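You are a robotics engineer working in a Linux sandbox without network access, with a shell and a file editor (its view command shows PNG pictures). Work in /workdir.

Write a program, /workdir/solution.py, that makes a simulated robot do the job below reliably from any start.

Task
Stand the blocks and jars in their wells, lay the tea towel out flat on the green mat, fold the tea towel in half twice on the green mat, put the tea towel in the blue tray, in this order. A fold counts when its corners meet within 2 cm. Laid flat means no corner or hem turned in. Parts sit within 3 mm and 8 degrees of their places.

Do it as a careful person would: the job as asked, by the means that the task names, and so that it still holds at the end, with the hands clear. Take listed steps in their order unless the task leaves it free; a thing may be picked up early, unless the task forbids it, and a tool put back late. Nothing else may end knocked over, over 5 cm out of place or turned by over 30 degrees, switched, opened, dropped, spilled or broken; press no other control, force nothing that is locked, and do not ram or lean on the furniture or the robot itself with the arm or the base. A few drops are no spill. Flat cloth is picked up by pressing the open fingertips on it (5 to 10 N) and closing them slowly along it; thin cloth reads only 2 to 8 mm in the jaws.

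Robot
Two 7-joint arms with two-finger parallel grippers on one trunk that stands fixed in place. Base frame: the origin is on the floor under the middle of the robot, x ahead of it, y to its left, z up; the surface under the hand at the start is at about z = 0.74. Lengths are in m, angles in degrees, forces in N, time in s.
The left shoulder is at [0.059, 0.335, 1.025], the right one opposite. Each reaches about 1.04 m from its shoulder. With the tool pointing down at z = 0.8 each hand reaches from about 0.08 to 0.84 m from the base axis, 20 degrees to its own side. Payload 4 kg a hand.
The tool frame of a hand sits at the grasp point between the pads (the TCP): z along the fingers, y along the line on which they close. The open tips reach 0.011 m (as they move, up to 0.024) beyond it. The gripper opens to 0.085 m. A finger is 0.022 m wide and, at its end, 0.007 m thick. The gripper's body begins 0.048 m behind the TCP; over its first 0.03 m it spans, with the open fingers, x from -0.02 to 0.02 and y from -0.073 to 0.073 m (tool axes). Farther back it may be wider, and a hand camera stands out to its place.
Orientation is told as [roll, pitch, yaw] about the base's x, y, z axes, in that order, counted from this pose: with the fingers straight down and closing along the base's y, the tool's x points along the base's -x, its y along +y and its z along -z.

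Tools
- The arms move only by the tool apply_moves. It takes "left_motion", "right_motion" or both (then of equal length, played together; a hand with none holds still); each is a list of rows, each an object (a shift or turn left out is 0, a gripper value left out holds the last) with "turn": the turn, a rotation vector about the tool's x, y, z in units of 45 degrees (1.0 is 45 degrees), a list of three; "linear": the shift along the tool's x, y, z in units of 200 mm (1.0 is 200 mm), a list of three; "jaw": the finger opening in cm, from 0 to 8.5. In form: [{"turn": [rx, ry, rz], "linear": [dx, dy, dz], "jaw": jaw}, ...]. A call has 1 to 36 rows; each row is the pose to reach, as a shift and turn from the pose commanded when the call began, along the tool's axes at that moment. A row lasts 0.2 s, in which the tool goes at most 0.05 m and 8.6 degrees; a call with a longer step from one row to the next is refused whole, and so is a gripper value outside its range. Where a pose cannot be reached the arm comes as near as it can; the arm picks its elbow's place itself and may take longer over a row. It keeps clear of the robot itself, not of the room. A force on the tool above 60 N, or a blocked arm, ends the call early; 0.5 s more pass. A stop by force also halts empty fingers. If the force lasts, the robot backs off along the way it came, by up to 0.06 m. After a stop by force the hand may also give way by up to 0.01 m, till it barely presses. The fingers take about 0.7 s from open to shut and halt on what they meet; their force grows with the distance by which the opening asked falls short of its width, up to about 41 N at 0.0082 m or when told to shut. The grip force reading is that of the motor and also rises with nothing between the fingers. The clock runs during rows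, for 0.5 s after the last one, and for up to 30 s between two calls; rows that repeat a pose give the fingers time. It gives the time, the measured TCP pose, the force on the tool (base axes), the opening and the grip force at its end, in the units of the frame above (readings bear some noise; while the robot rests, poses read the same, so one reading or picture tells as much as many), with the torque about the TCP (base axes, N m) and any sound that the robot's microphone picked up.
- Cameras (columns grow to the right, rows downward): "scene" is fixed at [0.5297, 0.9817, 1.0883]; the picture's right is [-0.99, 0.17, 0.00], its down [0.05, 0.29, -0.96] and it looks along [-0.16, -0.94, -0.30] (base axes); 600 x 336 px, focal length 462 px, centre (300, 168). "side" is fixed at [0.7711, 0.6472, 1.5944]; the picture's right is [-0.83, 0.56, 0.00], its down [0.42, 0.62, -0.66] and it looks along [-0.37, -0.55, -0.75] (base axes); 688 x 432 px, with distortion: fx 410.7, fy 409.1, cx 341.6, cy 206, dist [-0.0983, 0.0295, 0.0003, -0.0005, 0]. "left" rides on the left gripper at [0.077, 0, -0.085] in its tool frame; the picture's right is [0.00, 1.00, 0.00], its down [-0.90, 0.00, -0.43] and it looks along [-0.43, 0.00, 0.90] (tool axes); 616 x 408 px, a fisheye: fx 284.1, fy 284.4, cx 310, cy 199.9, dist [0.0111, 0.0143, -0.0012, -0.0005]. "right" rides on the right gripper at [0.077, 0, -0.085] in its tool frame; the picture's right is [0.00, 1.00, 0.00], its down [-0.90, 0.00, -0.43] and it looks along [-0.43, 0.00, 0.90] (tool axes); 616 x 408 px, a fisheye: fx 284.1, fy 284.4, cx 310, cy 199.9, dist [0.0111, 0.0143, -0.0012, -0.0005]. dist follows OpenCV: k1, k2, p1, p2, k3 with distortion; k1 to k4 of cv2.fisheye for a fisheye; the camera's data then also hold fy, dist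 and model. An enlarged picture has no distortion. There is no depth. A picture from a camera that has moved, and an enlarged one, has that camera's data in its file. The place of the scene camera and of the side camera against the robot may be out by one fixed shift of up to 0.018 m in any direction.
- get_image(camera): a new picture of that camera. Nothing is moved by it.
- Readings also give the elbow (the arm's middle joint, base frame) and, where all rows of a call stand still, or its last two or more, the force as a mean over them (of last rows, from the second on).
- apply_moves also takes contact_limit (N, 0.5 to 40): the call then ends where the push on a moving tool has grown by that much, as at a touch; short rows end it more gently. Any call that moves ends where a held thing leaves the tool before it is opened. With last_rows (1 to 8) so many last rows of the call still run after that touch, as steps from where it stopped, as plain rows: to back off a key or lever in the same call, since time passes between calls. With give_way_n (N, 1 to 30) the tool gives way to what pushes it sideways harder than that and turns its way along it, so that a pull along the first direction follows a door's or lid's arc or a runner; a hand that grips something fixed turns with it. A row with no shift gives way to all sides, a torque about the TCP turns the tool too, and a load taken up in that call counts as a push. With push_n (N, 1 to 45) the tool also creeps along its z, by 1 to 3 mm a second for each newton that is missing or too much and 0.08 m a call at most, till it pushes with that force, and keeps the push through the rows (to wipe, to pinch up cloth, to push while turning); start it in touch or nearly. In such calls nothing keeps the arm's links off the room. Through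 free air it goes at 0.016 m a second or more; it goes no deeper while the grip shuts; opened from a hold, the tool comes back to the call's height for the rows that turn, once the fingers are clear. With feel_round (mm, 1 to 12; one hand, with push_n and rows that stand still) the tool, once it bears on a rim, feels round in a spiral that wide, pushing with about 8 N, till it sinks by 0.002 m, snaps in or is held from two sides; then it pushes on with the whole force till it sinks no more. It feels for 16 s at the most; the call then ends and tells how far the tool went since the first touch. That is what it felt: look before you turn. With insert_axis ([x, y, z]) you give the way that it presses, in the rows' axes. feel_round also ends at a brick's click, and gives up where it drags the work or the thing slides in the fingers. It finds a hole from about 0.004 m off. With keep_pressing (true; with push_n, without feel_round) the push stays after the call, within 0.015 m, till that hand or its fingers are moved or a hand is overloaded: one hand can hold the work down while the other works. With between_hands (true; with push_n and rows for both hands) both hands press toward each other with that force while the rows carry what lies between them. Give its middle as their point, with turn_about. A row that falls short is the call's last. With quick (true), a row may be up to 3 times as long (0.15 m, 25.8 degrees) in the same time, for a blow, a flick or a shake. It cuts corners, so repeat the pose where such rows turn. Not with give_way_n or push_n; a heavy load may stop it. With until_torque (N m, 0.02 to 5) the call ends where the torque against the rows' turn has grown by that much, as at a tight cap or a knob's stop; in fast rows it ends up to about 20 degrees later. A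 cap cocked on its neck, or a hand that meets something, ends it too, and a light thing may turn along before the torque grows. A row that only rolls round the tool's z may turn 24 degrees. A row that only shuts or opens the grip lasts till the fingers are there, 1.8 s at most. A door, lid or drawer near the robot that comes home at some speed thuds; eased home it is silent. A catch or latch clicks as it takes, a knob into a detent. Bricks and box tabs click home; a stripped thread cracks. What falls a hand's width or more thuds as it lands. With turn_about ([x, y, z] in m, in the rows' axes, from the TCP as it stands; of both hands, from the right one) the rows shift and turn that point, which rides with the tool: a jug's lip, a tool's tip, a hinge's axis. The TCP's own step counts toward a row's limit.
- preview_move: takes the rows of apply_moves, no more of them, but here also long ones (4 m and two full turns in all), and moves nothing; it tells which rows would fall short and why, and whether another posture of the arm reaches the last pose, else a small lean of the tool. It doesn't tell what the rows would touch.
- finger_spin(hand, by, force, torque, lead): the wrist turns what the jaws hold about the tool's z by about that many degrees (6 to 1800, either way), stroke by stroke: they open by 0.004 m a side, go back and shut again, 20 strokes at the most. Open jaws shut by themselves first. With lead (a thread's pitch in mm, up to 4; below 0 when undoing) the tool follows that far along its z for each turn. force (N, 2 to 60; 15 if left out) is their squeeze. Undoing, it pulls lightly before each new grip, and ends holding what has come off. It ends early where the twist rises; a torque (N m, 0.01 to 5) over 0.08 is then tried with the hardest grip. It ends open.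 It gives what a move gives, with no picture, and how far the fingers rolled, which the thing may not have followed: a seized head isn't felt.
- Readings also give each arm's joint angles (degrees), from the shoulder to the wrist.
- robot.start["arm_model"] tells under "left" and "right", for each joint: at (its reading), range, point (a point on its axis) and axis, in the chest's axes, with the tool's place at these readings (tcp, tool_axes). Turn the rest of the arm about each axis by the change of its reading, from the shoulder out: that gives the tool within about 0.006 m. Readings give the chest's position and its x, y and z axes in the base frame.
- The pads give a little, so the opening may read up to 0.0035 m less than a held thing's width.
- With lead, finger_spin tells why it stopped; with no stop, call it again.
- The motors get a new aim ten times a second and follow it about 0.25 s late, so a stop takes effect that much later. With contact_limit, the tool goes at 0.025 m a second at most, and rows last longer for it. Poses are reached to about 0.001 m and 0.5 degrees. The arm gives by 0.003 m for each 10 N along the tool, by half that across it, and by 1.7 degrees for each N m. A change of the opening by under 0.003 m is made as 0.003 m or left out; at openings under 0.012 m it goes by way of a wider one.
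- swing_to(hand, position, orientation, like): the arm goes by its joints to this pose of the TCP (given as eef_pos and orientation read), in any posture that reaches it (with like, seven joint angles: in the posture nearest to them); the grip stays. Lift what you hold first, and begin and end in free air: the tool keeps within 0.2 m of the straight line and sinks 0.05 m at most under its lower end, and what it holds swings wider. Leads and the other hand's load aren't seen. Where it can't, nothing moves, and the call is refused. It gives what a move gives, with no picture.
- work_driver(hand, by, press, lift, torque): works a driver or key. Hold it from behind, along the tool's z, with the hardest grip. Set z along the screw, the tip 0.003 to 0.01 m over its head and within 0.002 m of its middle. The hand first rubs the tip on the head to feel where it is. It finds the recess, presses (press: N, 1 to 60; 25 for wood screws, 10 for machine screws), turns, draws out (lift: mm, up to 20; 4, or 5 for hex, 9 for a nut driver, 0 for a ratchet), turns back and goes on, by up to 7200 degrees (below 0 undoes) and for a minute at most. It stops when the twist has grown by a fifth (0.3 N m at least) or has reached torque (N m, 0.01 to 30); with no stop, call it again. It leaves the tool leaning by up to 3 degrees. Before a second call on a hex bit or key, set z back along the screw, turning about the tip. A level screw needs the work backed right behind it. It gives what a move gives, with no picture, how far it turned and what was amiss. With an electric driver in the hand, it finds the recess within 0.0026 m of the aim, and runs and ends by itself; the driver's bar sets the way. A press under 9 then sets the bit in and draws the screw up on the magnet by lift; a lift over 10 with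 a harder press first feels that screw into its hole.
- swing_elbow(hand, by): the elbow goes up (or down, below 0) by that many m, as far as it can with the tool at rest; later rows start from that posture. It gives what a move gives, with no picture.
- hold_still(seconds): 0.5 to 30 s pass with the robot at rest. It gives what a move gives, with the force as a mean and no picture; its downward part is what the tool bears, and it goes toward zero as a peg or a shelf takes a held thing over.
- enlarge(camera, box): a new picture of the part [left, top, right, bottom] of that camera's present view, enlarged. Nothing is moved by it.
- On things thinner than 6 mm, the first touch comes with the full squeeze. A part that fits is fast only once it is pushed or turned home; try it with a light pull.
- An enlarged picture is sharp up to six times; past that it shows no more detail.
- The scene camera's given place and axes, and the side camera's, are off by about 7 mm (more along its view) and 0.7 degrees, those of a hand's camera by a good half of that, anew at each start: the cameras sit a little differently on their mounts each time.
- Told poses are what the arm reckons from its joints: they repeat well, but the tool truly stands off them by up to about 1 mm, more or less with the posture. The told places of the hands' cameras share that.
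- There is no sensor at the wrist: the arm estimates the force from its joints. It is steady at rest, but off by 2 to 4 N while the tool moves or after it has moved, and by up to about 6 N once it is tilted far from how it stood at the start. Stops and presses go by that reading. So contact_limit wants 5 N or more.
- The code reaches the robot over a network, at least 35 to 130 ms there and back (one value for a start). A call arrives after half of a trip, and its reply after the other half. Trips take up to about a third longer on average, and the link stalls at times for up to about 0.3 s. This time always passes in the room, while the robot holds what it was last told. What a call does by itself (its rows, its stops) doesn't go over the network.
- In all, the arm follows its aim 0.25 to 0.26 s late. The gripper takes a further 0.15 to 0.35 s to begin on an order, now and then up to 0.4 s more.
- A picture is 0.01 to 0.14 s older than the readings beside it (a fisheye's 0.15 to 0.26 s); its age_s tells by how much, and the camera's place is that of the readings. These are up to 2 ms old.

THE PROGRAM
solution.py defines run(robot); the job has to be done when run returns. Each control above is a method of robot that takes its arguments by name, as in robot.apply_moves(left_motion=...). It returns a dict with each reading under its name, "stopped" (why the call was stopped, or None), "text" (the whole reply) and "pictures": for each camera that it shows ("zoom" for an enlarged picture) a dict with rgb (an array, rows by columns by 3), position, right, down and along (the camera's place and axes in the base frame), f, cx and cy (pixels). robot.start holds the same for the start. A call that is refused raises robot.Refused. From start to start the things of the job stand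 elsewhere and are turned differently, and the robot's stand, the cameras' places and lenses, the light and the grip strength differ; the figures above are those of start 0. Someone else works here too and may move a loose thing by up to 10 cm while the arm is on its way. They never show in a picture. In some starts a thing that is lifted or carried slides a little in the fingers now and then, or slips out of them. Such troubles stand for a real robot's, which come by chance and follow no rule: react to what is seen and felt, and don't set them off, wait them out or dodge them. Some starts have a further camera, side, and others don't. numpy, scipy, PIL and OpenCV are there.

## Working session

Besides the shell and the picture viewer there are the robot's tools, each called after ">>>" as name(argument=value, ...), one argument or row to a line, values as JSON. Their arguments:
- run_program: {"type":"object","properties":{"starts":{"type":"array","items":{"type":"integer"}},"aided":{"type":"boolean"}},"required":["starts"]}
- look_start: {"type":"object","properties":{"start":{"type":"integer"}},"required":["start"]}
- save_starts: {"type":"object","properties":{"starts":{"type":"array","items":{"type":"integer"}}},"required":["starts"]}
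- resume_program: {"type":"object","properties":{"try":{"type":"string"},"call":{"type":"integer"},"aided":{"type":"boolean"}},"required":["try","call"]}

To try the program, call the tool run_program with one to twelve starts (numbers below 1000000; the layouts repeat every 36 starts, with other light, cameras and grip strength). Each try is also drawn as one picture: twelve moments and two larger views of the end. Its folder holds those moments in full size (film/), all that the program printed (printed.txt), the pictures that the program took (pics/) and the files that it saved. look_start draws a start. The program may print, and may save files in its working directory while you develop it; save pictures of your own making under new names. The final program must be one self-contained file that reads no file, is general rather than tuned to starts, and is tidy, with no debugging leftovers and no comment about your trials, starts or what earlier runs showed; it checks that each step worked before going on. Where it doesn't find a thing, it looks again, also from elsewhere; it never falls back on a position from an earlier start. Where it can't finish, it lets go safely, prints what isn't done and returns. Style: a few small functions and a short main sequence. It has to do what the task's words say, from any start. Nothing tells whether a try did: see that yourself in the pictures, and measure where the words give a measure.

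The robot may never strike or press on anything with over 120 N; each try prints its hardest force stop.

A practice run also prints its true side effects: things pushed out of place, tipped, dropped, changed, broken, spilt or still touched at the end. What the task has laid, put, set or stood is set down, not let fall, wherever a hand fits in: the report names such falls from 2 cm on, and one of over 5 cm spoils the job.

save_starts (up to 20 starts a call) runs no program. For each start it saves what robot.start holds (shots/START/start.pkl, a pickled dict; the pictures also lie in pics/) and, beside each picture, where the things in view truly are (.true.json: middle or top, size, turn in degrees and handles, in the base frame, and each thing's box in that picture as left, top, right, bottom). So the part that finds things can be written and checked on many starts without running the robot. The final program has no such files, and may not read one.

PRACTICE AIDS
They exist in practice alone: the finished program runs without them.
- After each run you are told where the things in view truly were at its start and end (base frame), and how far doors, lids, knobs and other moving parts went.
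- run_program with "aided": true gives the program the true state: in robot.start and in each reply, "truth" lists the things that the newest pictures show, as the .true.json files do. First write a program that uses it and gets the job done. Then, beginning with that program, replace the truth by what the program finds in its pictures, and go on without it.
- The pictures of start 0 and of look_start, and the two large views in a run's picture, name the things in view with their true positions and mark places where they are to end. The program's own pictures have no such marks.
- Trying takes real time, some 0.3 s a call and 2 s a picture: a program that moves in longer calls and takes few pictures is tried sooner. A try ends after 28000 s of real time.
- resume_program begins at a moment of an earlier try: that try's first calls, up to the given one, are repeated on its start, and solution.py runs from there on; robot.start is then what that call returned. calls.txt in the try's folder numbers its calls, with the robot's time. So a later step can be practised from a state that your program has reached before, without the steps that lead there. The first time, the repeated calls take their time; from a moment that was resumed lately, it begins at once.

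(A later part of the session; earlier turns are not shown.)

```bash
cd /workdir; cat src/towel.py
```

```text
# ---------------------------------------------------------------- seeing the towel

TOWEL_LONG, TOWEL_SHORT = 0.456, 0.316
ONCE_FOLDED, TWICE_FOLDED = (TOWEL_LONG / 2, TOWEL_SHORT), (TOWEL_LONG / 2, TOWEL_SHORT / 2)
STRIPE_INSET = 0.019
TRAY_SIZE, TRAY_FLOOR, TRAY_TOP = np.array([0.215, 0.28]), 0.744, 0.77
PRINT_PITCH = np.array([0.0845, 0.088])


@dataclass
class Tip:
    """A point of the towel's outline. At a true corner `hem` runs along the striped hem and `side` down the other."""
    place: np.ndarray
    hem: np.ndarray
    side: np.ndarray
    likeness: float

    @property
    def is_corner(self):
        return self.likeness > 0.75


@dataclass
class Hem:
    """A long hem of the spread towel: its left and right ends, and by how much cloth is missing at its worst spot."""
    ends: tuple
    fault: float

    @property
    def middle(self):
        return (self.ends[0].place + self.ends[1].place) / 2

    @property
    def length(self):
        return np.linalg.norm(self.ends[0].place - self.ends[1].place)

    @property
    def outward(self):
        return -unit(self.ends[0].side + self.ends[1].side)


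def cloth_colours(rgb, view):
    """Which of a view's colours are the towel's orange, and which its pale ground; glare on the table is paler too."""
    red, blue = tints(rgb)
    glare = rgb[..., 1] > 250 * view.gain[1]
    return (red > 0.75) & (blue < -0.1), (red > 0.22) & (blue > 0.06 * glare) & (rgb[..., 1] > 10)


class Towel:
    """The towel as seen from above."""

    def __init__(self, view, mat, spot, z=TABLE_Z + 0.002):
        self.top = top = TopView(view, spot + 0.06 * mat.ahead, (0.68, 0.80), z)
        rgb, local = cv2.GaussianBlur(top.rgb, (0, 0), 0.8), mat.local(top.xy)
        on_table = top.clear & (local[..., 0] > -MAT_SIZE[0] / 2 - 0.02) & (local[..., 1] < MAT_SIZE[1] / 2 + 0.008)
        self.orange, pale = (colour & on_table for colour in cloth_colours(rgb, view))
        self.mask = ndimage.binary_fill_holes(largest(opened(~opened(~(pale | self.orange), 5), 5)))
        self.area = self.mask.sum() * 1e-6
        if self.area < 0.006:
            raise Trouble("the towel is not in view")
        self.orange &= self.mask
        self.dark = self.mask & (rgb[..., 1] < 0.5 * np.median(rgb[self.mask, 1]))
        self.rim = top.place(outline(self.mask))
        self.middle = top.xy[self.mask].mean(0)
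        self.is_cut_off = ndimage.binary_dilation(self.mask, iterations=6)[~top.clear].any()
        self.motifs = self.find_motifs()
        self.tips = list(self.find_tips(22, 125))
        self.tips += [tip for tip in self.find_tips(50, 120)
                      if all(np.linalg.norm(tip.place - other.place) > 0.035 for other in self.tips)]
        self.corners = [tip for tip in self.tips if tip.is_corner]

    def find_tips(self, arm, widest):
        """The points at which the outline, taken `arm` millimetres to either side, makes an angle under `widest`."""
        run = np.concatenate([[0], np.cumsum(np.linalg.norm(np.diff(self.rim, axis=0), axis=1))])
        rim = np.column_stack([np.interp(np.arange(0, run[-1], 0.001), run, self.rim[:, k]) for k in (0, 1)])
        rim = ndimage.gaussian_filter1d(rim, 1.0, axis=0, mode="wrap")
        on, back = (np.roll(rim, -steps, axis=0) - rim for steps in (arm, -arm))
        angle = np.degrees(np.arctan2(on[:, 1] * back[:, 0] - on[:, 0] * back[:, 1], (on * back).sum(1))) % 360
        for i in np.flatnonzero((angle == ndimage.minimum_filter1d(angle, 35, mode="wrap")) & (angle < widest)):
            sides = [unit(rim[(i + (arm + 8) * way) % len(rim)] - rim[(i + (arm - 16) * way) % len(rim)]) for way in (1, -1)]
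            options = [Tip(rim[i], hem, side, self.corner_likeness(rim[i], hem, side))
                       for hem, side in (sides, sides[::-1])]
            yield max(options, key=lambda tip: tip.likeness)

    def corner_likeness(self, place, hem, side):
        """Near 1 for a right angle with the stripe along `hem`; more if the print is in its place, less if too near."""
        def orange(along, inward):
            return self.top.read(self.orange, place + along[:, None, None] * hem + inward[:, None] * side)
        along = np.linspace(0.005, 0.035, 11)
        stripe = orange(along, STRIPE_INSET + np.linspace(-0.004, 0.004, 9)).max(1).mean()
        stray = orange(along, np.array([0.006, 0.033])).mean()
        pumpkin = orange(np.linspace(0.05, 0.075, 6), np.linspace(0.06, 0.085, 6)).mean()
        too_near = orange(np.linspace(0.004, 0.026, 6), np.linspace(0.055, 0.085, 6)).mean()
        return stripe - stray - 2 * max(abs(hem @ side) - 0.25, 0) + 0.3 * min(pumpkin, 0.5) - min(3 * too_near, 0.5)

    def find_motifs(self):
        """The middles of the printed pumpkins and bats."""
        labels, _ = ndimage.label(ndimage.binary_fill_holes(self.orange | self.dark))
        spots = [self.top.xy[box][labels[box] == i + 1] for i, box in enumerate(ndimage.find_objects(labels))]
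        return np.array([spot.mean(0) for spot in spots if len(spot) > 120 and np.ptp(spot, axis=0).max() < 0.05
                         and np.linalg.eigvalsh(np.cov(spot.T))[0] > 0.0026 ** 2]).reshape(-1, 2)

    def frame(self):
        """The middle of the smallest rectangle round the towel and the direction of its side nearest to y."""
        middle, _, angle = cv2.minAreaRect(np.float32(self.rim * 1000))
        return np.array(middle) / 1000, direction(wrap(angle, 90) + 90)

    def edge(self, start, way):
        """Where the cloth ends, going from a point on it."""
        line = start + np.arange(0, 0.5, 0.0005)[:, None] * way
        return line[np.argmax(self.top.read(self.mask, line) < 0.5)]

    def stripe_along(self, corner, end):
        """The share of the way from a corner to the other end of its hem on which the stripe shows."""
        inward = left_of(unit(end - corner.place))
        inward *= np.sign(inward @ corner.side)
        band = np.linspace(corner.place, end, 40)[:, None] + np.linspace(-0.02, 0.05, 36)[:, None] * inward
        return self.top.read(self.orange, band).max(1).mean()

    def long_hem(self, tips):
        """The two ends of a striped hem that lies on top, one of them a true corner; None if there is none."""
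        found = []
        for corner, tip in product(tips, repeat=2):
            length, way = np.linalg.norm(tip.place - corner.place), unit(tip.place - corner.place)
            if corner.is_corner and 0.34 < length < TOWEL_LONG + 0.03 and way @ corner.hem > 0.88:
                inward = left_of(way) * np.sign(left_of(way) @ corner.side)
                if not (tip.is_corner and tip.hem @ way < -0.8 and tip.side @ inward > 0):
                    tip = Tip(tip.place, -way, inward, 0.0)
                stripe = self.stripe_along(corner, tip.place)
                if stripe > 0.75 and (tip.is_corner or length > 0.38):
                    found.append((stripe + 0.5 * tip.is_corner + 3 * min(length, 0.45), corner, tip))
        return max(found, key=lambda entry: entry[0])[1:] if found else None

    def ear(self, held, outward):
        """On the towel laid double along its diagonal, the corner whose long hem runs on top to the held one."""
        tips = [tip for tip in self.tips if 0.3 < np.linalg.norm(held - tip.place) < 0.48 and (tip.place - held) @ outward > 0.06
                and tip.likeness > 0.5 and tip.hem @ unit(held - tip.place) > 0.8
                and self.stripe_along(tip, tip.place + 0.75 * (held - tip.place)) > 0.7]
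        return max(tips, key=lambda tip: tip.likeness, default=None)

    def is_folded_to(self, size):
        """Whether the outline is a full rectangle of about that size, so that no layer sticks out or is turned in."""
        box = cv2.minAreaRect(np.float32(self.rim * 1000))
        excess = np.sort(box[1]) / 1000 - np.sort(size)
        gaps = [np.linalg.norm(self.rim - corner, axis=1).min() for corner in cv2.boxPoints(box) / 1000]
        log('shape', excess * 1000, np.array(gaps).round(3) * 1000, self.area / np.prod(size))
        return (excess < VAR["ex"]).all() and (excess > -0.02).all() and max(gaps) < 0.025

    def spread_hems(self):
        """The near and the far hem, judged by where the print says they should be; none unless all the print shows."""
        if len(self.motifs) != 15:
            return []
        lengthwise = self.frame()[1]
        columns = self.motifs[np.argsort(self.motifs @ lengthwise)].reshape(5, 3, 2)
        seen = np.concatenate([column[np.argsort(-column @ left_of(lengthwise))] for column in columns])
        own = np.array(list(product(range(-2, 3), range(-1, 2)))) * PRINT_PITCH
        steps = [np.linalg.norm(np.diff(seen.reshape(5, 3, 2), axis=k), axis=2) - PRINT_PITCH[k] for k in (0, 1)]
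        in_order = max(np.abs(step).max() for step in steps) < 0.02
        return [self.hem_by_print(own, seen, row) for row in (-1, 1)] if in_order else []

    def hem_by_print(self, own, seen, row):
        def edge_point(spot):
            """Where a spot of the towel's edge should lie, going by the motifs near it, and the towel's axes there."""
            weights = np.exp(-np.linalg.norm(own - spot, axis=1, keepdims=True) / 0.06)
            fit = np.linalg.lstsq(weights * np.insert(own - spot, 2, 1, axis=1), weights * seen)[0]
            nearest = np.argmin(np.linalg.norm(own - spot, axis=1))
            axes = np.array([unit(fit[0]), unit(fit[1])])
            return seen[nearest] + (spot - own[nearest]) @ axes, axes

        def missing(point):
            return np.linalg.norm(self.rim - point, axis=1).min() * (self.top.read(self.mask, point[None])[0] < 0.5)

        half = np.array([TOWEL_LONG, row * TOWEL_SHORT]) / 2
        spots = [half * (share, 1) for share in np.linspace(-1, 1, 11)] + [half * (end, share) for end in (1, -1) for share in (0, 0.5)]
        ends = []
        for end in (1, -1):
            corner, axes = edge_point(half * (end, 1))
            inward = -end * axes[0], -row * axes[1]
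            ends.append(Tip(self.rim[np.argmin(np.linalg.norm(self.rim - corner + 0.02 * sum(inward), axis=1))], *inward, 1.0))
        return Hem(tuple(ends), max(missing(edge_point(spot)[0]) for spot in spots))


def tray_in(views, spot):
    """The tray, if the views show its far rim from end to end."""
    points = []
    for view in views:
        top = TopView(view, spot, (0.7, 0.7), TRAY_TOP)
        red, blue = tints(cv2.GaussianBlur(top.rgb, (0, 0), 1.0))
        points += list(top.xy[largest(opened((blue > 0.27) & (red < 0.25) & (top.rgb[..., 2] > 50), 5))])
    if len(points) < 3000:
        return None
    square = Frame(np.zeros(2), wrap(cv2.minAreaRect(np.float32(points) * 1000)[2], 90))
    ahead, left = square.local(np.array(points)).T
    tray = Frame(square.place(ahead.max() - TRAY_SIZE[0] / 2, (left.min() + left.max()) / 2), square.turn)
    log('TRAY', tray.middle, tray.turn, np.ptp(ahead), np.ptp(left))
    return tray if abs(np.ptp(left) - TRAY_SIZE[1]) < 0.02 else None


# ---------------------------------------------------------------- handling the towel

TOUCH_Z = 0.762
PINCH, DEEP_PINCH = 0.048, 0.076
EDGE_INSET, EDGE_GAP = 0.018, 0.005
ARC = ((0.155, 0.09), (0.11, 0.11), (0.065, 0.095), (0.022, 0.052), (0.009, 0.035), (0, 0.015))


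@dataclass
class Pinch:
    """Fingers set down `width` apart about `middle`; while they close along `way` the hand shifts and tilts."""
    middle: np.ndarray
    way: np.ndarray
    yaw: float = -180.0
    shift: np.ndarray = field(default_factory=lambda: np.zeros(2))
    width: float = PINCH
    hem: np.ndarray = None
    lean: np.ndarray = field(default_factory=lambda: np.zeros(2))
    tilt: float = 0.0
    level: float = TABLE_Z


def edge_pinch(edge, inward, yaw, width):
    """One finger pins the layers while the other, set on the mat beside their edge, pushes them all up against it."""
    lean, tilt = VAR['lean'][width > PINCH]
    return Pinch(edge + (width / 2 - EDGE_GAP) * inward, inward, yaw, inward * width / 2, width, lean=lean * inward, tilt=tilt)


def pinches_on_far_edge(towel):
    middle, line = towel.frame()
    outward = -left_of(line)
    ends = {hand: towel.edge(towel.edge(middle, outward) - 0.03 * outward, SIDE[hand] * line) for hand in HANDS}
    return {hand: edge_pinch(towel.edge(ends[hand] - EDGE_INSET * SIDE[hand] * line, outward), -outward, yaw, PINCH)
            for hand, yaw in zip(HANDS, (-90, -270))}


def pinch_on_right_edge(towel):
    middle, line = towel.frame()
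    return {"right": edge_pinch(towel.edge(middle, -line), line, -180, DEEP_PINCH)}


def corner_pinch(tip):
    """One finger pins the hem while the other sweeps the corner up against it."""
    middle = tip.place + (PINCH / 2 + 0.006) * tip.hem + 0.011 * tip.side
    return Pinch(middle, tip.hem, shift=tip.hem * PINCH / 2, hem=tip.hem)


def tip_pinch(place, inward):
    return Pinch(place + (PINCH / 2 + 0.006) * inward, inward, hem=inward)


class TowelWork:
    def __init__(self, arms, eyes, mat):
        self.arms, self.eyes, self.mat = arms, eyes, mat
        self.tray = self.find_tray()
        self.bed = Frame(mat.place(0, np.clip(self.tray_edge + 0.015 + TOWEL_LONG / 2, 0, 0.036)), mat.turn)
        self.square = {}

    @property
    def tray_edge(self):
        """How far to the left of the mat's middle the tray reaches."""
        return max(self.mat.local(self.tray.place(end * TRAY_SIZE[0] / 2, TRAY_SIZE[1] / 2))[1] for end in (1, -1))

    def find_tray(self):
        park(self.arms, "left")
        for ahead, left in ((-0.06, -0.40), (-0.06, -0.52), (-0.06, -0.28), (0.08, -0.40), (-0.18, -0.40)):
            spot = self.mat.place(ahead, left)
            tray = tray_in([self.eyes["right"].look(at(spot, TRAY_TOP), -180, 0.38, 40)], spot)
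            if tray:
                return tray
        raise Trouble("the blue tray was not found")

    def gap_to_tray(self, place):
        return (np.abs(self.tray.local(place)) - TRAY_SIZE / 2).max()

    def look(self, hand, spot, z=TABLE_Z + 0.002):
        towel = Towel(self.eyes[hand].look(at(spot, TABLE_Z), self.mat.turn - 180, 0.40, 38, 11), self.mat, spot, z)
        dbg_towel(self, towel)
        return towel

    def survey(self):
        """Sees the whole towel, wherever on the table it lies."""
        for spot in (self.mat.middle, self.tray.middle, self.mat.place(0.25), self.mat.place(0, 0.15)):
            hand = "right" if spot is self.tray.middle else "left"
            park(self.arms, OTHER[hand])
            try:
                towel = self.look(hand, spot)
                return self.look(hand, towel.middle) if towel.is_cut_off else towel
            except Trouble:
                continue
        raise Trouble("the towel was not found")

    def touch_pose(self, hand, pinch):
        """The pose in which the fingertips just meet the cloth, clear of the tray's rim."""
        yaw = easy_yaw(hand, pinch.middle, heading(pinch.way) + 90, near=pinch.yaw)
        gap = min(self.gap_to_tray(pinch.middle + end * (pinch.width / 2 + 0.008) * pinch.way) for end in (1, -1))
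< truncated lines 297-396 >
...])[0], SIDE[hand] * 0.08))
        tail = towel.rim[np.argmax(SIDE[hand] * towel.rim @ self.mat.left)]
        if SIDE[hand] * self.bed.local(tail)[1] < -0.08:
            raise Trouble("the towel does not hang out")
        tips = [tip for tip in towel.corners if np.linalg.norm(tip.place - tail) < 0.03]
        if tips and -SIDE[hand] * tips[0].hem @ self.mat.left > 0.3:
            self.pinch({hand: corner_pinch(tips[0])})
        else:
            nearby = towel.mask & (np.linalg.norm(towel.top.xy - tail, axis=2) < 0.06)
            self.pinch({hand: tip_pinch(tail, unit(towel.top.xy[nearby].mean(0) - tail))})
        self.rise(0.12, [hand])

    def holds_on(self, towel, tips):
        """For each tip within reach, the best first: the hand, its pinch and the side of the hem that the cloth is on."""
        holds = []
        for tip in [*tips, Tip(towel.middle, self.mat.left, self.mat.left, 0.0)]:
            if tip.is_corner:
                hand = "left" if tip.hem @ self.mat.left < 0 else "right"
                side = np.sign(left_of(tip.hem) @ tip.side) * SIDE[hand]
                holds.append((9 + tip.likeness + 0.1 * side, hand, corner_pinch(tip), side, True))
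            hand = "left" if self.bed.local(tip.place)[1] > 0 else "right"
            merit = np.linalg.norm(tip.place - towel.middle) + 0.05 * tip.likeness
            holds.append((merit, hand, tip_pinch(tip.place, unit(tip.hem + tip.side)), -1, False))
        return [hold for _, *hold in sorted(holds, key=lambda hold: (not self.can_reach({hold[1]: hold[2]}), -hold[0]))]

    def pull_out(self, hand, pinch, side, is_corner):
        """Draws the towel out between a tip and the end that hangs lowest from it, and lays it down so.

        From a corner that is the diagonal, and if the corner's long hem comes to lie on top, that is taken next."""
        way = side * self.mat.ahead
        park(self.arms, OTHER[hand])
        self.pinch({hand: pinch})
        self.trail(hand, 0.51 if is_corner else 0.45)
        self.take_tail(OTHER[hand])
        end = self.bed.place(max(0.2, 0.7 - self.mat.middle[0]) if side > 0 else -0.14)
        self.drape(end, way, self.mat.left, 0.25, 0.36, 0.36 if is_corner else 0.28)
        self.release([OTHER[hand]])
        spot = end - 0.16 * way - SIDE[hand] * 0.05 * self.mat.left
        ear = self.look(OTHER[hand], spot).ear(self.arms.pose(hand).pos[:2], -way) if is_corner else None
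        if ear:
            self.pinch({OTHER[hand]: corner_pinch(ear)})
            self.lay_out(-way)
        else:
            self.release([hand])

    def lay_out(self, way):
        """Lays the towel on the mat by the long hem that the hands hold, that hem leading along `way`."""
        self.rise(0.08)
        away = way @ self.mat.ahead > 0
        end = self.bed.middle + way * (TOWEL_SHORT / 2 + (0.012 if away else -0.008))
        room = end[0] - 0.21 if away else 0.86 - end[0]
        end = end + way * max(0.41 - room, 0)
        self.drape(end, way, self.mat.left, 0.335, np.clip(room, 0.41, 0.46), 0.29)
        wipe = [(0, 0), (0, 0), (0.5, 0), (1, 0), *((1, shift) for shift in np.linspace(0, 0.03, 6))]
        self.arms.play({hand: [self.arms.pose(hand).moved(at(SIDE[hand] * self.mat.left * shift, 0), jaw=PINCH * share)
                               for share, shift in wipe] for hand in HANDS}, push_n=4)
        self.rise(0.06)

    def lay_by_hem(self, left, right):
        self.pinch({"left": corner_pinch(left), "right": corner_pinch(right)})
        self.lay_out(self.mat.ahead * np.sign(left_of(left.place - right.place) @ (left.side + right.side)))

    def shifts_for(self, hem):
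        """How both ends of a hem have to go, sideways and outward, to lie taut in their places on the mat."""
        way = self.mat.ahead * np.sign(hem.outward @ self.mat.ahead)
        goal = self.bed.middle + way * max(TOWEL_SHORT / 2 - 0.003, *((tip.place - self.bed.middle) @ way + 0.003 for tip in hem.ends))
        return [goal + SIDE[hand] * self.mat.left * (TOWEL_LONG / 2 + 0.003) - tip.place for hand, tip in zip(HANDS, hem.ends)]

    def slide(self, hem):
        """Presses on both ends of a hem and draws it taut and to its place; the rest of the towel follows."""
        self.touch_down({hand: Pinch(tip.place + 0.034 * tip.hem + 0.014 * tip.side, tip.hem, width=0.04)
                         for hand, tip in zip(HANDS, hem.ends)})
        shifts = self.shifts_for(hem)
        rows = min(2 + int(max(map(np.linalg.norm, shifts)) / 0.006), 30)
        self.arms.play({hand: [self.arms.pose(hand).moved(at(shift * share, 0)) for share in (0, 0, *np.linspace(0, 1, rows))]
                        for hand, shift in zip(HANDS, shifts)}, push_n=5)
        self.rise(0.06)

    def is_on_bed(self, hem):
        return hem.length > TOWEL_LONG - 0.01 and all(
            (np.abs(self.mat.local(tip.place)) < MAT_SIZE / 2 - 0.002).all() and abs(self.bed.local(tip.place)[1]) < TOWEL_LONG / 2 + 0.014
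            for tip in hem.ends)

    def flatten_step(self, towel, history):
        """Does what the towel needs next to lie flat on the mat, and names that; None if it lies so."""
        def count(step, since):
            return list(takewhile(lambda done: done not in since, reversed(history))).count(step)

        hems, slides = sorted(towel.spread_hems(), key=lambda hem: hem.fault), count("slide", since=("lay", "pull"))
        fault, mishaps = hems[1].fault if hems else np.inf, count("mishap", since=("slide", "lay", "pull"))
        if fault < (0.009 if slides < 3 else 0.012) and all(map(self.is_on_bed, hems)):
            return None
        if slides + mishaps < (5 if fault < 0.012 else 3 if fault < 0.017 else 2 if fault < 0.03 else 0):
            self.slide(max(hems, key=lambda hem: hem.fault + max(map(np.linalg.norm, self.shifts_for(hem)))))
            return "slide"
        tips = [tip for tip in towel.tips if self.gap_to_tray(tip.place) > -0.005 and self.mat.local(tip.place)[0] > -0.202]
        ends = hems[0].ends if hems and hems[0].fault < 0.02 else towel.long_hem(tips) or ()
        ends = sorted(ends, key=lambda tip: -tip.place @ self.mat.left)
        if (ends and towel.area > 0.06 and count("lay", since=("pull",)) < 3 and mishaps < 2
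                and self.can_reach(dict(zip(HANDS, map(corner_pinch, ends))))):
            self.lay_by_hem(*ends)
            return "lay"
        holds = self.holds_on(towel, tips)
        self.pull_out(*holds[mishaps // 2 % len(holds)])
        return "pull"

    def flatten(self):
        history = []
        while len(history) < VAR['steps']:
            towel = self.survey()
            try:
                history.append(self.flatten_step(towel, history))
            except Trouble as trouble:
                print(f"Trying again: {trouble}.")
                log('TROUBLE', trouble)
                history.append("mishap")
                self.put_down()
            log('==', history[-1])
            if history[-1] is None:
                return towel
        raise Trouble("the towel does not lie flat")

    def put_down(self):
        """After a mishap, lowers onto the mat whatever cloth the hands still hold, and lets go."""
        poses = {hand: self.arms.pose(hand) for hand in HANDS if 0.0009 < self.arms.width(hand) < 0.015}
        for hand in HANDS:
            if hand not in poses:
                self.arms.set_jaws({hand: 0.035})
                park(self.arms, hand)
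        middle = np.mean([pose.pos for pose in poses.values()] or [np.zeros(3)], axis=0)
        if middle[2] > TOUCH_Z + 0.03:
            path = at(self.bed.place(-0.04), max(middle[2], 0.95)), at(self.bed.place(0.08), TOUCH_Z + 0.015)
            self.arms.move({hand: [reachable(hand, Pose(point + at(pose.pos - middle, 0), pose.yaw)) for point in path]
                            for hand, pose in poses.items()}, step=0.025)
        if poses:
            self.release(poses)

    def check_fold(self, size):
        towel = self.survey()
        if not towel.is_folded_to(size):
            raise Trouble("the corners of a fold do not meet")
        return towel

    def fold_across(self, towel):
        """Pinches both long hems at their middles, lifts the towel so that it hangs double and lays it down."""
        middle, lengthwise = towel.frame()
        column = towel.motifs[np.argsort(np.abs((towel.motifs - middle) @ lengthwise))[:3]]
        near, centre, far = column[np.argsort(column @ self.mat.ahead)]
        way, across, pinches = -self.mat.left, unit(far - near), {}
        # On a far mat both hands lean alike, which keeps the near one clear of the far one's arm.
        lean = across * np.degrees(np.arcsin(max(middle[0] - 0.46, 0) / HAND_LENGTH))
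        for hand, motif in (("left", far), ("right", near)):
            outward = unit(motif - centre)
            pinches[hand] = Pinch(towel.edge(motif, outward) - 0.015 * outward - VAR['bias'] * way, left_of(across), lean=lean)
        self.pinch(pinches)
        self.rise(0.25)
        crease = max(-TOWEL_LONG / 4 - self.mat.middle[1], 0.02 - MAT_SIZE[1] / 2, self.tray_edge + 0.045)
        self.drape(self.mat.place(np.clip(0.48 - self.mat.middle[0], -0.015, 0.02), crease), way, self.mat.ahead, 0.215, 0.30, lean=lean)
        self.release()
        return self.check_fold(ONCE_FOLDED)

    def shift(self, hands, by):
        self.arms.go({hand: reachable(hand, self.arms.pose(hand).moved(by)) for hand in hands}, step=0.012)

    def is_left_behind(self, hand, outward):
        """Whether cloth still lies on the mat where the fingers have just peeled an edge up."""
        below = self.arms.pose(hand).pos[:2]
        spots = [at(below + out * outward + aside * left_of(outward), TABLE_Z)
                 for out, aside in product(np.linspace(0.038, 0.056, 7), np.linspace(-0.012, 0.012, 9))]
        view = self.eyes[hand].picture(spots[0], 20)
        pixels = view.project(np.array(spots))
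        colours = sample(cv2.GaussianBlur(view.rgb, (0, 0), 1.5), pixels[sample(view.clear, pixels) > 0.5])
        dbg_spots(self, view, pixels)
        log('behind', hand, len(colours), np.any(cloth_colours(colours, view), axis=0).sum(), self.arms.width(hand))
        return np.any(cloth_colours(colours, view), axis=0).sum() > 0.3 * max(len(colours), 10)

    def smooth(self, starts, way, length, level):
        """Pins the layers with one finger of each hand and sweeps the other over them, along `way`."""
        strokes = {hand: Pinch(start + 0.007 * way, way, yaw, -0.007 * way, 0.014, lean=2 * way, level=level + 0.008)
                   for hand, (start, yaw) in starts.items()}
        self.touch_down(strokes)
        self.work_fingers(strokes, (1, 1, 1, *np.arange(0.014, length, 0.004) / 0.014), VAR['iron'])
        self.rise(0.06, strokes)
        dbg_x(self, 'ironed')

    def lay_edge(self, hands, outward, width, level=TABLE_Z):
        """Lets the gathered edge spring open and smooths it out."""
        poses = {hand: self.arms.pose(hand) for hand in hands}
        dbg_x(self, 'down')
        self.arms.play({hand: [pose.moved(at(outward * (width - 0.036) * 0.7 * share ** 2, 0), jaw=0.08 * share)
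                               for share in (0.15, 0.3, 0.55, 0.8, 1, 1)] for hand, pose in poses.items()})
        self.rise(0.045, hands)
        dbg_x(self, 'off')
        self.smooth({hand: (pose.pos[:2], pose.yaw) for hand, pose in poses.items()}, outward, 0.03 + width / 2, level)

    def lift_edge(self, towel, size, pinches_on):
        """Peels up all layers of an edge, and tries again if one stays behind; gives the towel as it lay."""
        for _ in range(3):
            pinches = pinches_on(towel)
            outward, width = -pinches["right"].way, pinches["right"].width
            self.pinch(pinches, round(width / 0.0038))
            dbg_x(self, 'pinched', 0.06)
            self.shift(pinches, at(-0.035 * outward, 0.05))
            if not any([self.is_left_behind(hand, outward) for hand in pinches]):
                return towel
            dbg_x(self, 'missed')
            self.shift(pinches, at(0.04 * outward, -0.042))
            self.lay_edge(pinches, outward, width)
            towel = self.check_fold(size)
        raise Trouble("the layers of the towel could not be picked up together")

    def fold_again(self, towel):
        """Takes the far edge of the once folded towel over in an arc and lays it on the near edge."""
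        towel = self.lift_edge(towel, ONCE_FOLDED, pinches_on_far_edge)
        outward, paths = left_of(towel.frame()[1]), {}
        for hand in HANDS:
            pose = self.arms.pose(hand)
            end = towel.edge(pose.pos[:2], outward) - (PINCH + VAR['short']) * outward
            lean = pose.lean - (pose.lean @ outward) * outward
            paths[hand] = [reachable(hand, Pose(at(end - back * outward, TOUCH_Z + height), pose.yaw, lean)) for back, height in ARC]
        self.arms.go(paths, step=0.015)
        self.check_hold(HANDS)
        self.lay_edge(HANDS, outward, PINCH)
        return self.check_fold(TWICE_FOLDED)

    def into_tray(self, towel):
        """Draws the folded towel by its closed end over the rim into the tray; the corners trail untouched."""
        park(self.arms, "left")
        towel = self.lift_edge(towel, TWICE_FOLDED, pinch_on_right_edge)
        here = self.arms.pose("right")
        yaw = here.yaw + wrap(self.tray.turn - here.yaw, 180)
        stations = ((self.tray.local(here.pos[:2])[1] - 0.04, 0.085), (0.13, 0.085), (0.03, 0.075), (-0.03, 0.035), (-0.046, 0.02))
        path = [reachable("right", Pose(at(self.tray.place(0, left), TOUCH_Z + height), yaw)) for left, height in stations]
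        self.arms.go({"right": path[:2]}, step=0.015); dbg_x(self, 'rim', 0.17)
        self.arms.go({"right": path[2:]}, step=0.015)
        self.check_hold(["right"])
        self.lay_edge(["right"], -self.tray.left, DEEP_PINCH, TRAY_FLOOR)
        self.tray = self.find_tray()
        towel = self.look("right", self.tray.middle, TRAY_FLOOR + 0.008)
        if max(map(self.gap_to_tray, towel.rim)) > 0 or not towel.is_folded_to(TWICE_FOLDED):
            raise Trouble("the towel does not lie folded in the tray")

    def finish(self):
        """Flattens, folds and puts away the towel, and begins again from flat if a later step goes wrong."""
        for attempts_left in range(VAR['tries'])[::-1]:
            try:
                towel = self.flatten()
                log('== FLAT')
                towel = self.fold_across(towel)
                log('== FOLD1')
                towel = self.fold_again(towel)
                log('== FOLD2')
                self.tray = self.find_tray()
                return self.into_tray(towel)
            except Trouble as trouble:
                log('TROUBLE', trouble)
                self.put_down()
                if not attempts_left:
                    raise
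                print(f"Trying again: {trouble}.")
```

```bash
cd /workdir; sed -n 290,398p src/towel.py
```

```text
                continue
        raise Trouble("the towel was not found")

    def touch_pose(self, hand, pinch):
        """The pose in which the fingertips just meet the cloth, clear of the tray's rim."""
        yaw = easy_yaw(hand, pinch.middle, heading(pinch.way) + 90, near=pinch.yaw)
        gap = min(self.gap_to_tray(pinch.middle + end * (pinch.width / 2 + 0.008) * pinch.way) for end in (1, -1))
        middle = pinch.middle + self.tray.left * max(0.012 - gap, 0) * (self.gap_to_tray(pinch.middle) > 0)
        pose = Pose(at(middle, pinch.level + tip_reach(pinch.width) + 0.0005), yaw, pinch.lean, pinch.width)
        pose = reachable(hand, pose, left_of(pinch.way))
        sideways = pose.lean - (pose.lean @ pinch.way) * pinch.way
        rise = 0.0001 * np.linalg.norm(pose.lean) + 0.0005 * abs(pose.lean @ pinch.way)
        return pose.moved(at(0.0002 * sideways - 0.02 * pose.axes[:2, 2], rise))

    def can_reach(self, pinches):
        return all(arm_margin(hand, self.touch_pose(hand, pinch)) > -4 for hand, pinch in pinches.items())

    def touch_down(self, pinches):
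        poses = {hand: self.touch_pose(hand, pinch) for hand, pinch in pinches.items()}
        for hand in sorted(poses, key=lambda hand: hand != "left"):
            if pinches[hand].hem is not None:
                self.square[hand] = poses[hand].yaw - wrap(heading(pinches[hand].hem) - heading(-SIDE[hand] * self.mat.left))
            self.arms.travel(hand, reachable(hand, poses[hand].moved(0.06 * UP)))
        self.arms.go({hand: pose.moved(0.01 * UP) for hand, pose in poses.items()})
        self.arms.move(poses, step=0.005)

    def work_fingers(self, pinches, shares, push):
        """Closes or spreads the fingertips along the cloth; a share is the opening as a part of the pinch's width."""
        def row(pose, pinch, share):
            done = shares[0] - share
            return pose.moved(at(pinch.shift * done, 0), jaw=pinch.width * share, lean=pose.lean + pinch.way * pinch.tilt * done)

        return self.arms.play({hand: [row(self.arms.pose(hand), pinch, share) for share in shares]
                               for hand, pinch in pinches.items()}, push_n=push)

    def pinch(self, pinches, steps=3):
        self.touch_down(pinches)
        share = 1.0
        for _ in range(3):
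            if not self.work_fingers(pinches, (share, *np.linspace(share, 0, steps + 1), 0), 7):
                break
            share = min(max(self.arms.width(hand) / pinch.width for hand, pinch in pinches.items()), 1.0)
        if max(self.arms.width(hand) for hand in pinches) > 0.01:
            self.arms.rest()
        self.check_hold(pinches)

    def check_hold(self, hands):
        for hand in hands:
            if self.arms.width(hand) < 0.0009:
                raise Trouble(f"the {hand} hand has no cloth")

    def rise(self, height, hands=HANDS):
        self.arms.go({hand: reachable(hand, self.arms.pose(hand).moved(height * UP)) for hand in hands}, step=0.03)

    def release(self, hands=HANDS):
        self.arms.set_jaws({hand: 0.035 for hand in hands})
        self.rise(0.06, hands)

    def carry(self, middles, line, span=None, step=0.03, lean=np.zeros(2)):
        """Takes both hands through the middle points, on `line` (from right to left); `span` also squares them up."""
        poses = {hand: self.arms.pose(hand) for hand in HANDS}
        between = poses["left"].pos - poses["right"].pos
        half = at(line, 0) * (span or min(np.linalg.norm(between), 0.42)) / 2
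        yaws = self.square if span else {hand: pose.yaw + wrap(heading(line) - heading(between))
                                         for hand, pose in poses.items()}
        self.arms.go({hand: [reachable(hand, Pose(middle + SIDE[hand] * half, yaws[hand], lean)) for middle in middles]
                      for hand in HANDS}, step=step)
        self.check_hold(HANDS)

    def stretch(self, line, most, slack):
        """Moves the hands apart till the cloth between them is taut, and back by `slack`."""
        def apart(by):
            return {hand: self.arms.pose(hand).moved(at(line, 0) * SIDE[hand] * by / 2) for hand in HANDS}

        self.arms.move(apart(most), step=0.004, contact_limit=5)
        log('taut', float(np.linalg.norm(self.arms.pose('left').pos-self.arms.pose('right').pos)))
        self.arms.move(apart(-slack))

    def drape(self, end, way, line, hang, travel, span=None, lean=np.zeros(2)):
        """Lets what hangs from both hands trail onto the table, the hands going along `way` to `end`."""
        start, top = end - way * travel, TABLE_Z + hang + 0.025
        here = (self.arms.pose("left").pos + self.arms.pose("right").pos) / 2
        self.carry(np.linspace(at((here[:2] + 2 * start) / 3, top + 0.02), at(start, top), 3), line, span, lean=lean)
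        if span:
            self.stretch(line, 0.48 - span, 0.01)
        else:
            self.arms.rest()
        slope = np.linspace(at(start + way * 0.03, top - 0.03), at(end - way * 0.03, TOUCH_Z + 0.028), 6)
        self.carry([*slope, at(end, TOUCH_Z + 0.009)], line, step=0.02, lean=lean)

    def trail(self, hand, hang):
        """Hangs the towel from one hand, at most `hang` long, and trails it onto the mat toward that hand's side."""
        ahead = np.clip(0.47 - self.mat.middle[0], -0.07, 0.05)

        def stations(*places):
            return {hand: [reachable(hand, Pose(at(self.bed.place(ahead, SIDE[hand] * left), TABLE_Z + hang + rise), self.square[hand]))
                           for left, rise in places]}

        self.rise(0.1, [hand])
        self.arms.go(stations((-0.12, -0.2), (-0.12, -0.08), (-0.12, 0.04)), step=0.035)
        self.arms.rest(1.0)
        self.arms.go(stations((-0.07, -0.01), (0.06, -0.11), (0.20, -0.21)), step=0.022)
        self.check_hold([hand])

    def take_tail(self, hand):
        """Takes the end of the towel that trails from the other hand."""
        towel = self.look(hand, self.mat.place(self.mat.local(self.arms.pose(OTHER[hand]).pos[:2])[0], SIDE[hand] * 0.08))
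        tail = towel.rim[np.argmax(SIDE[hand] * towel.rim @ self.mat.left)]
        if SIDE[hand] * self.bed.local(tail)[1] < -0.08:
```

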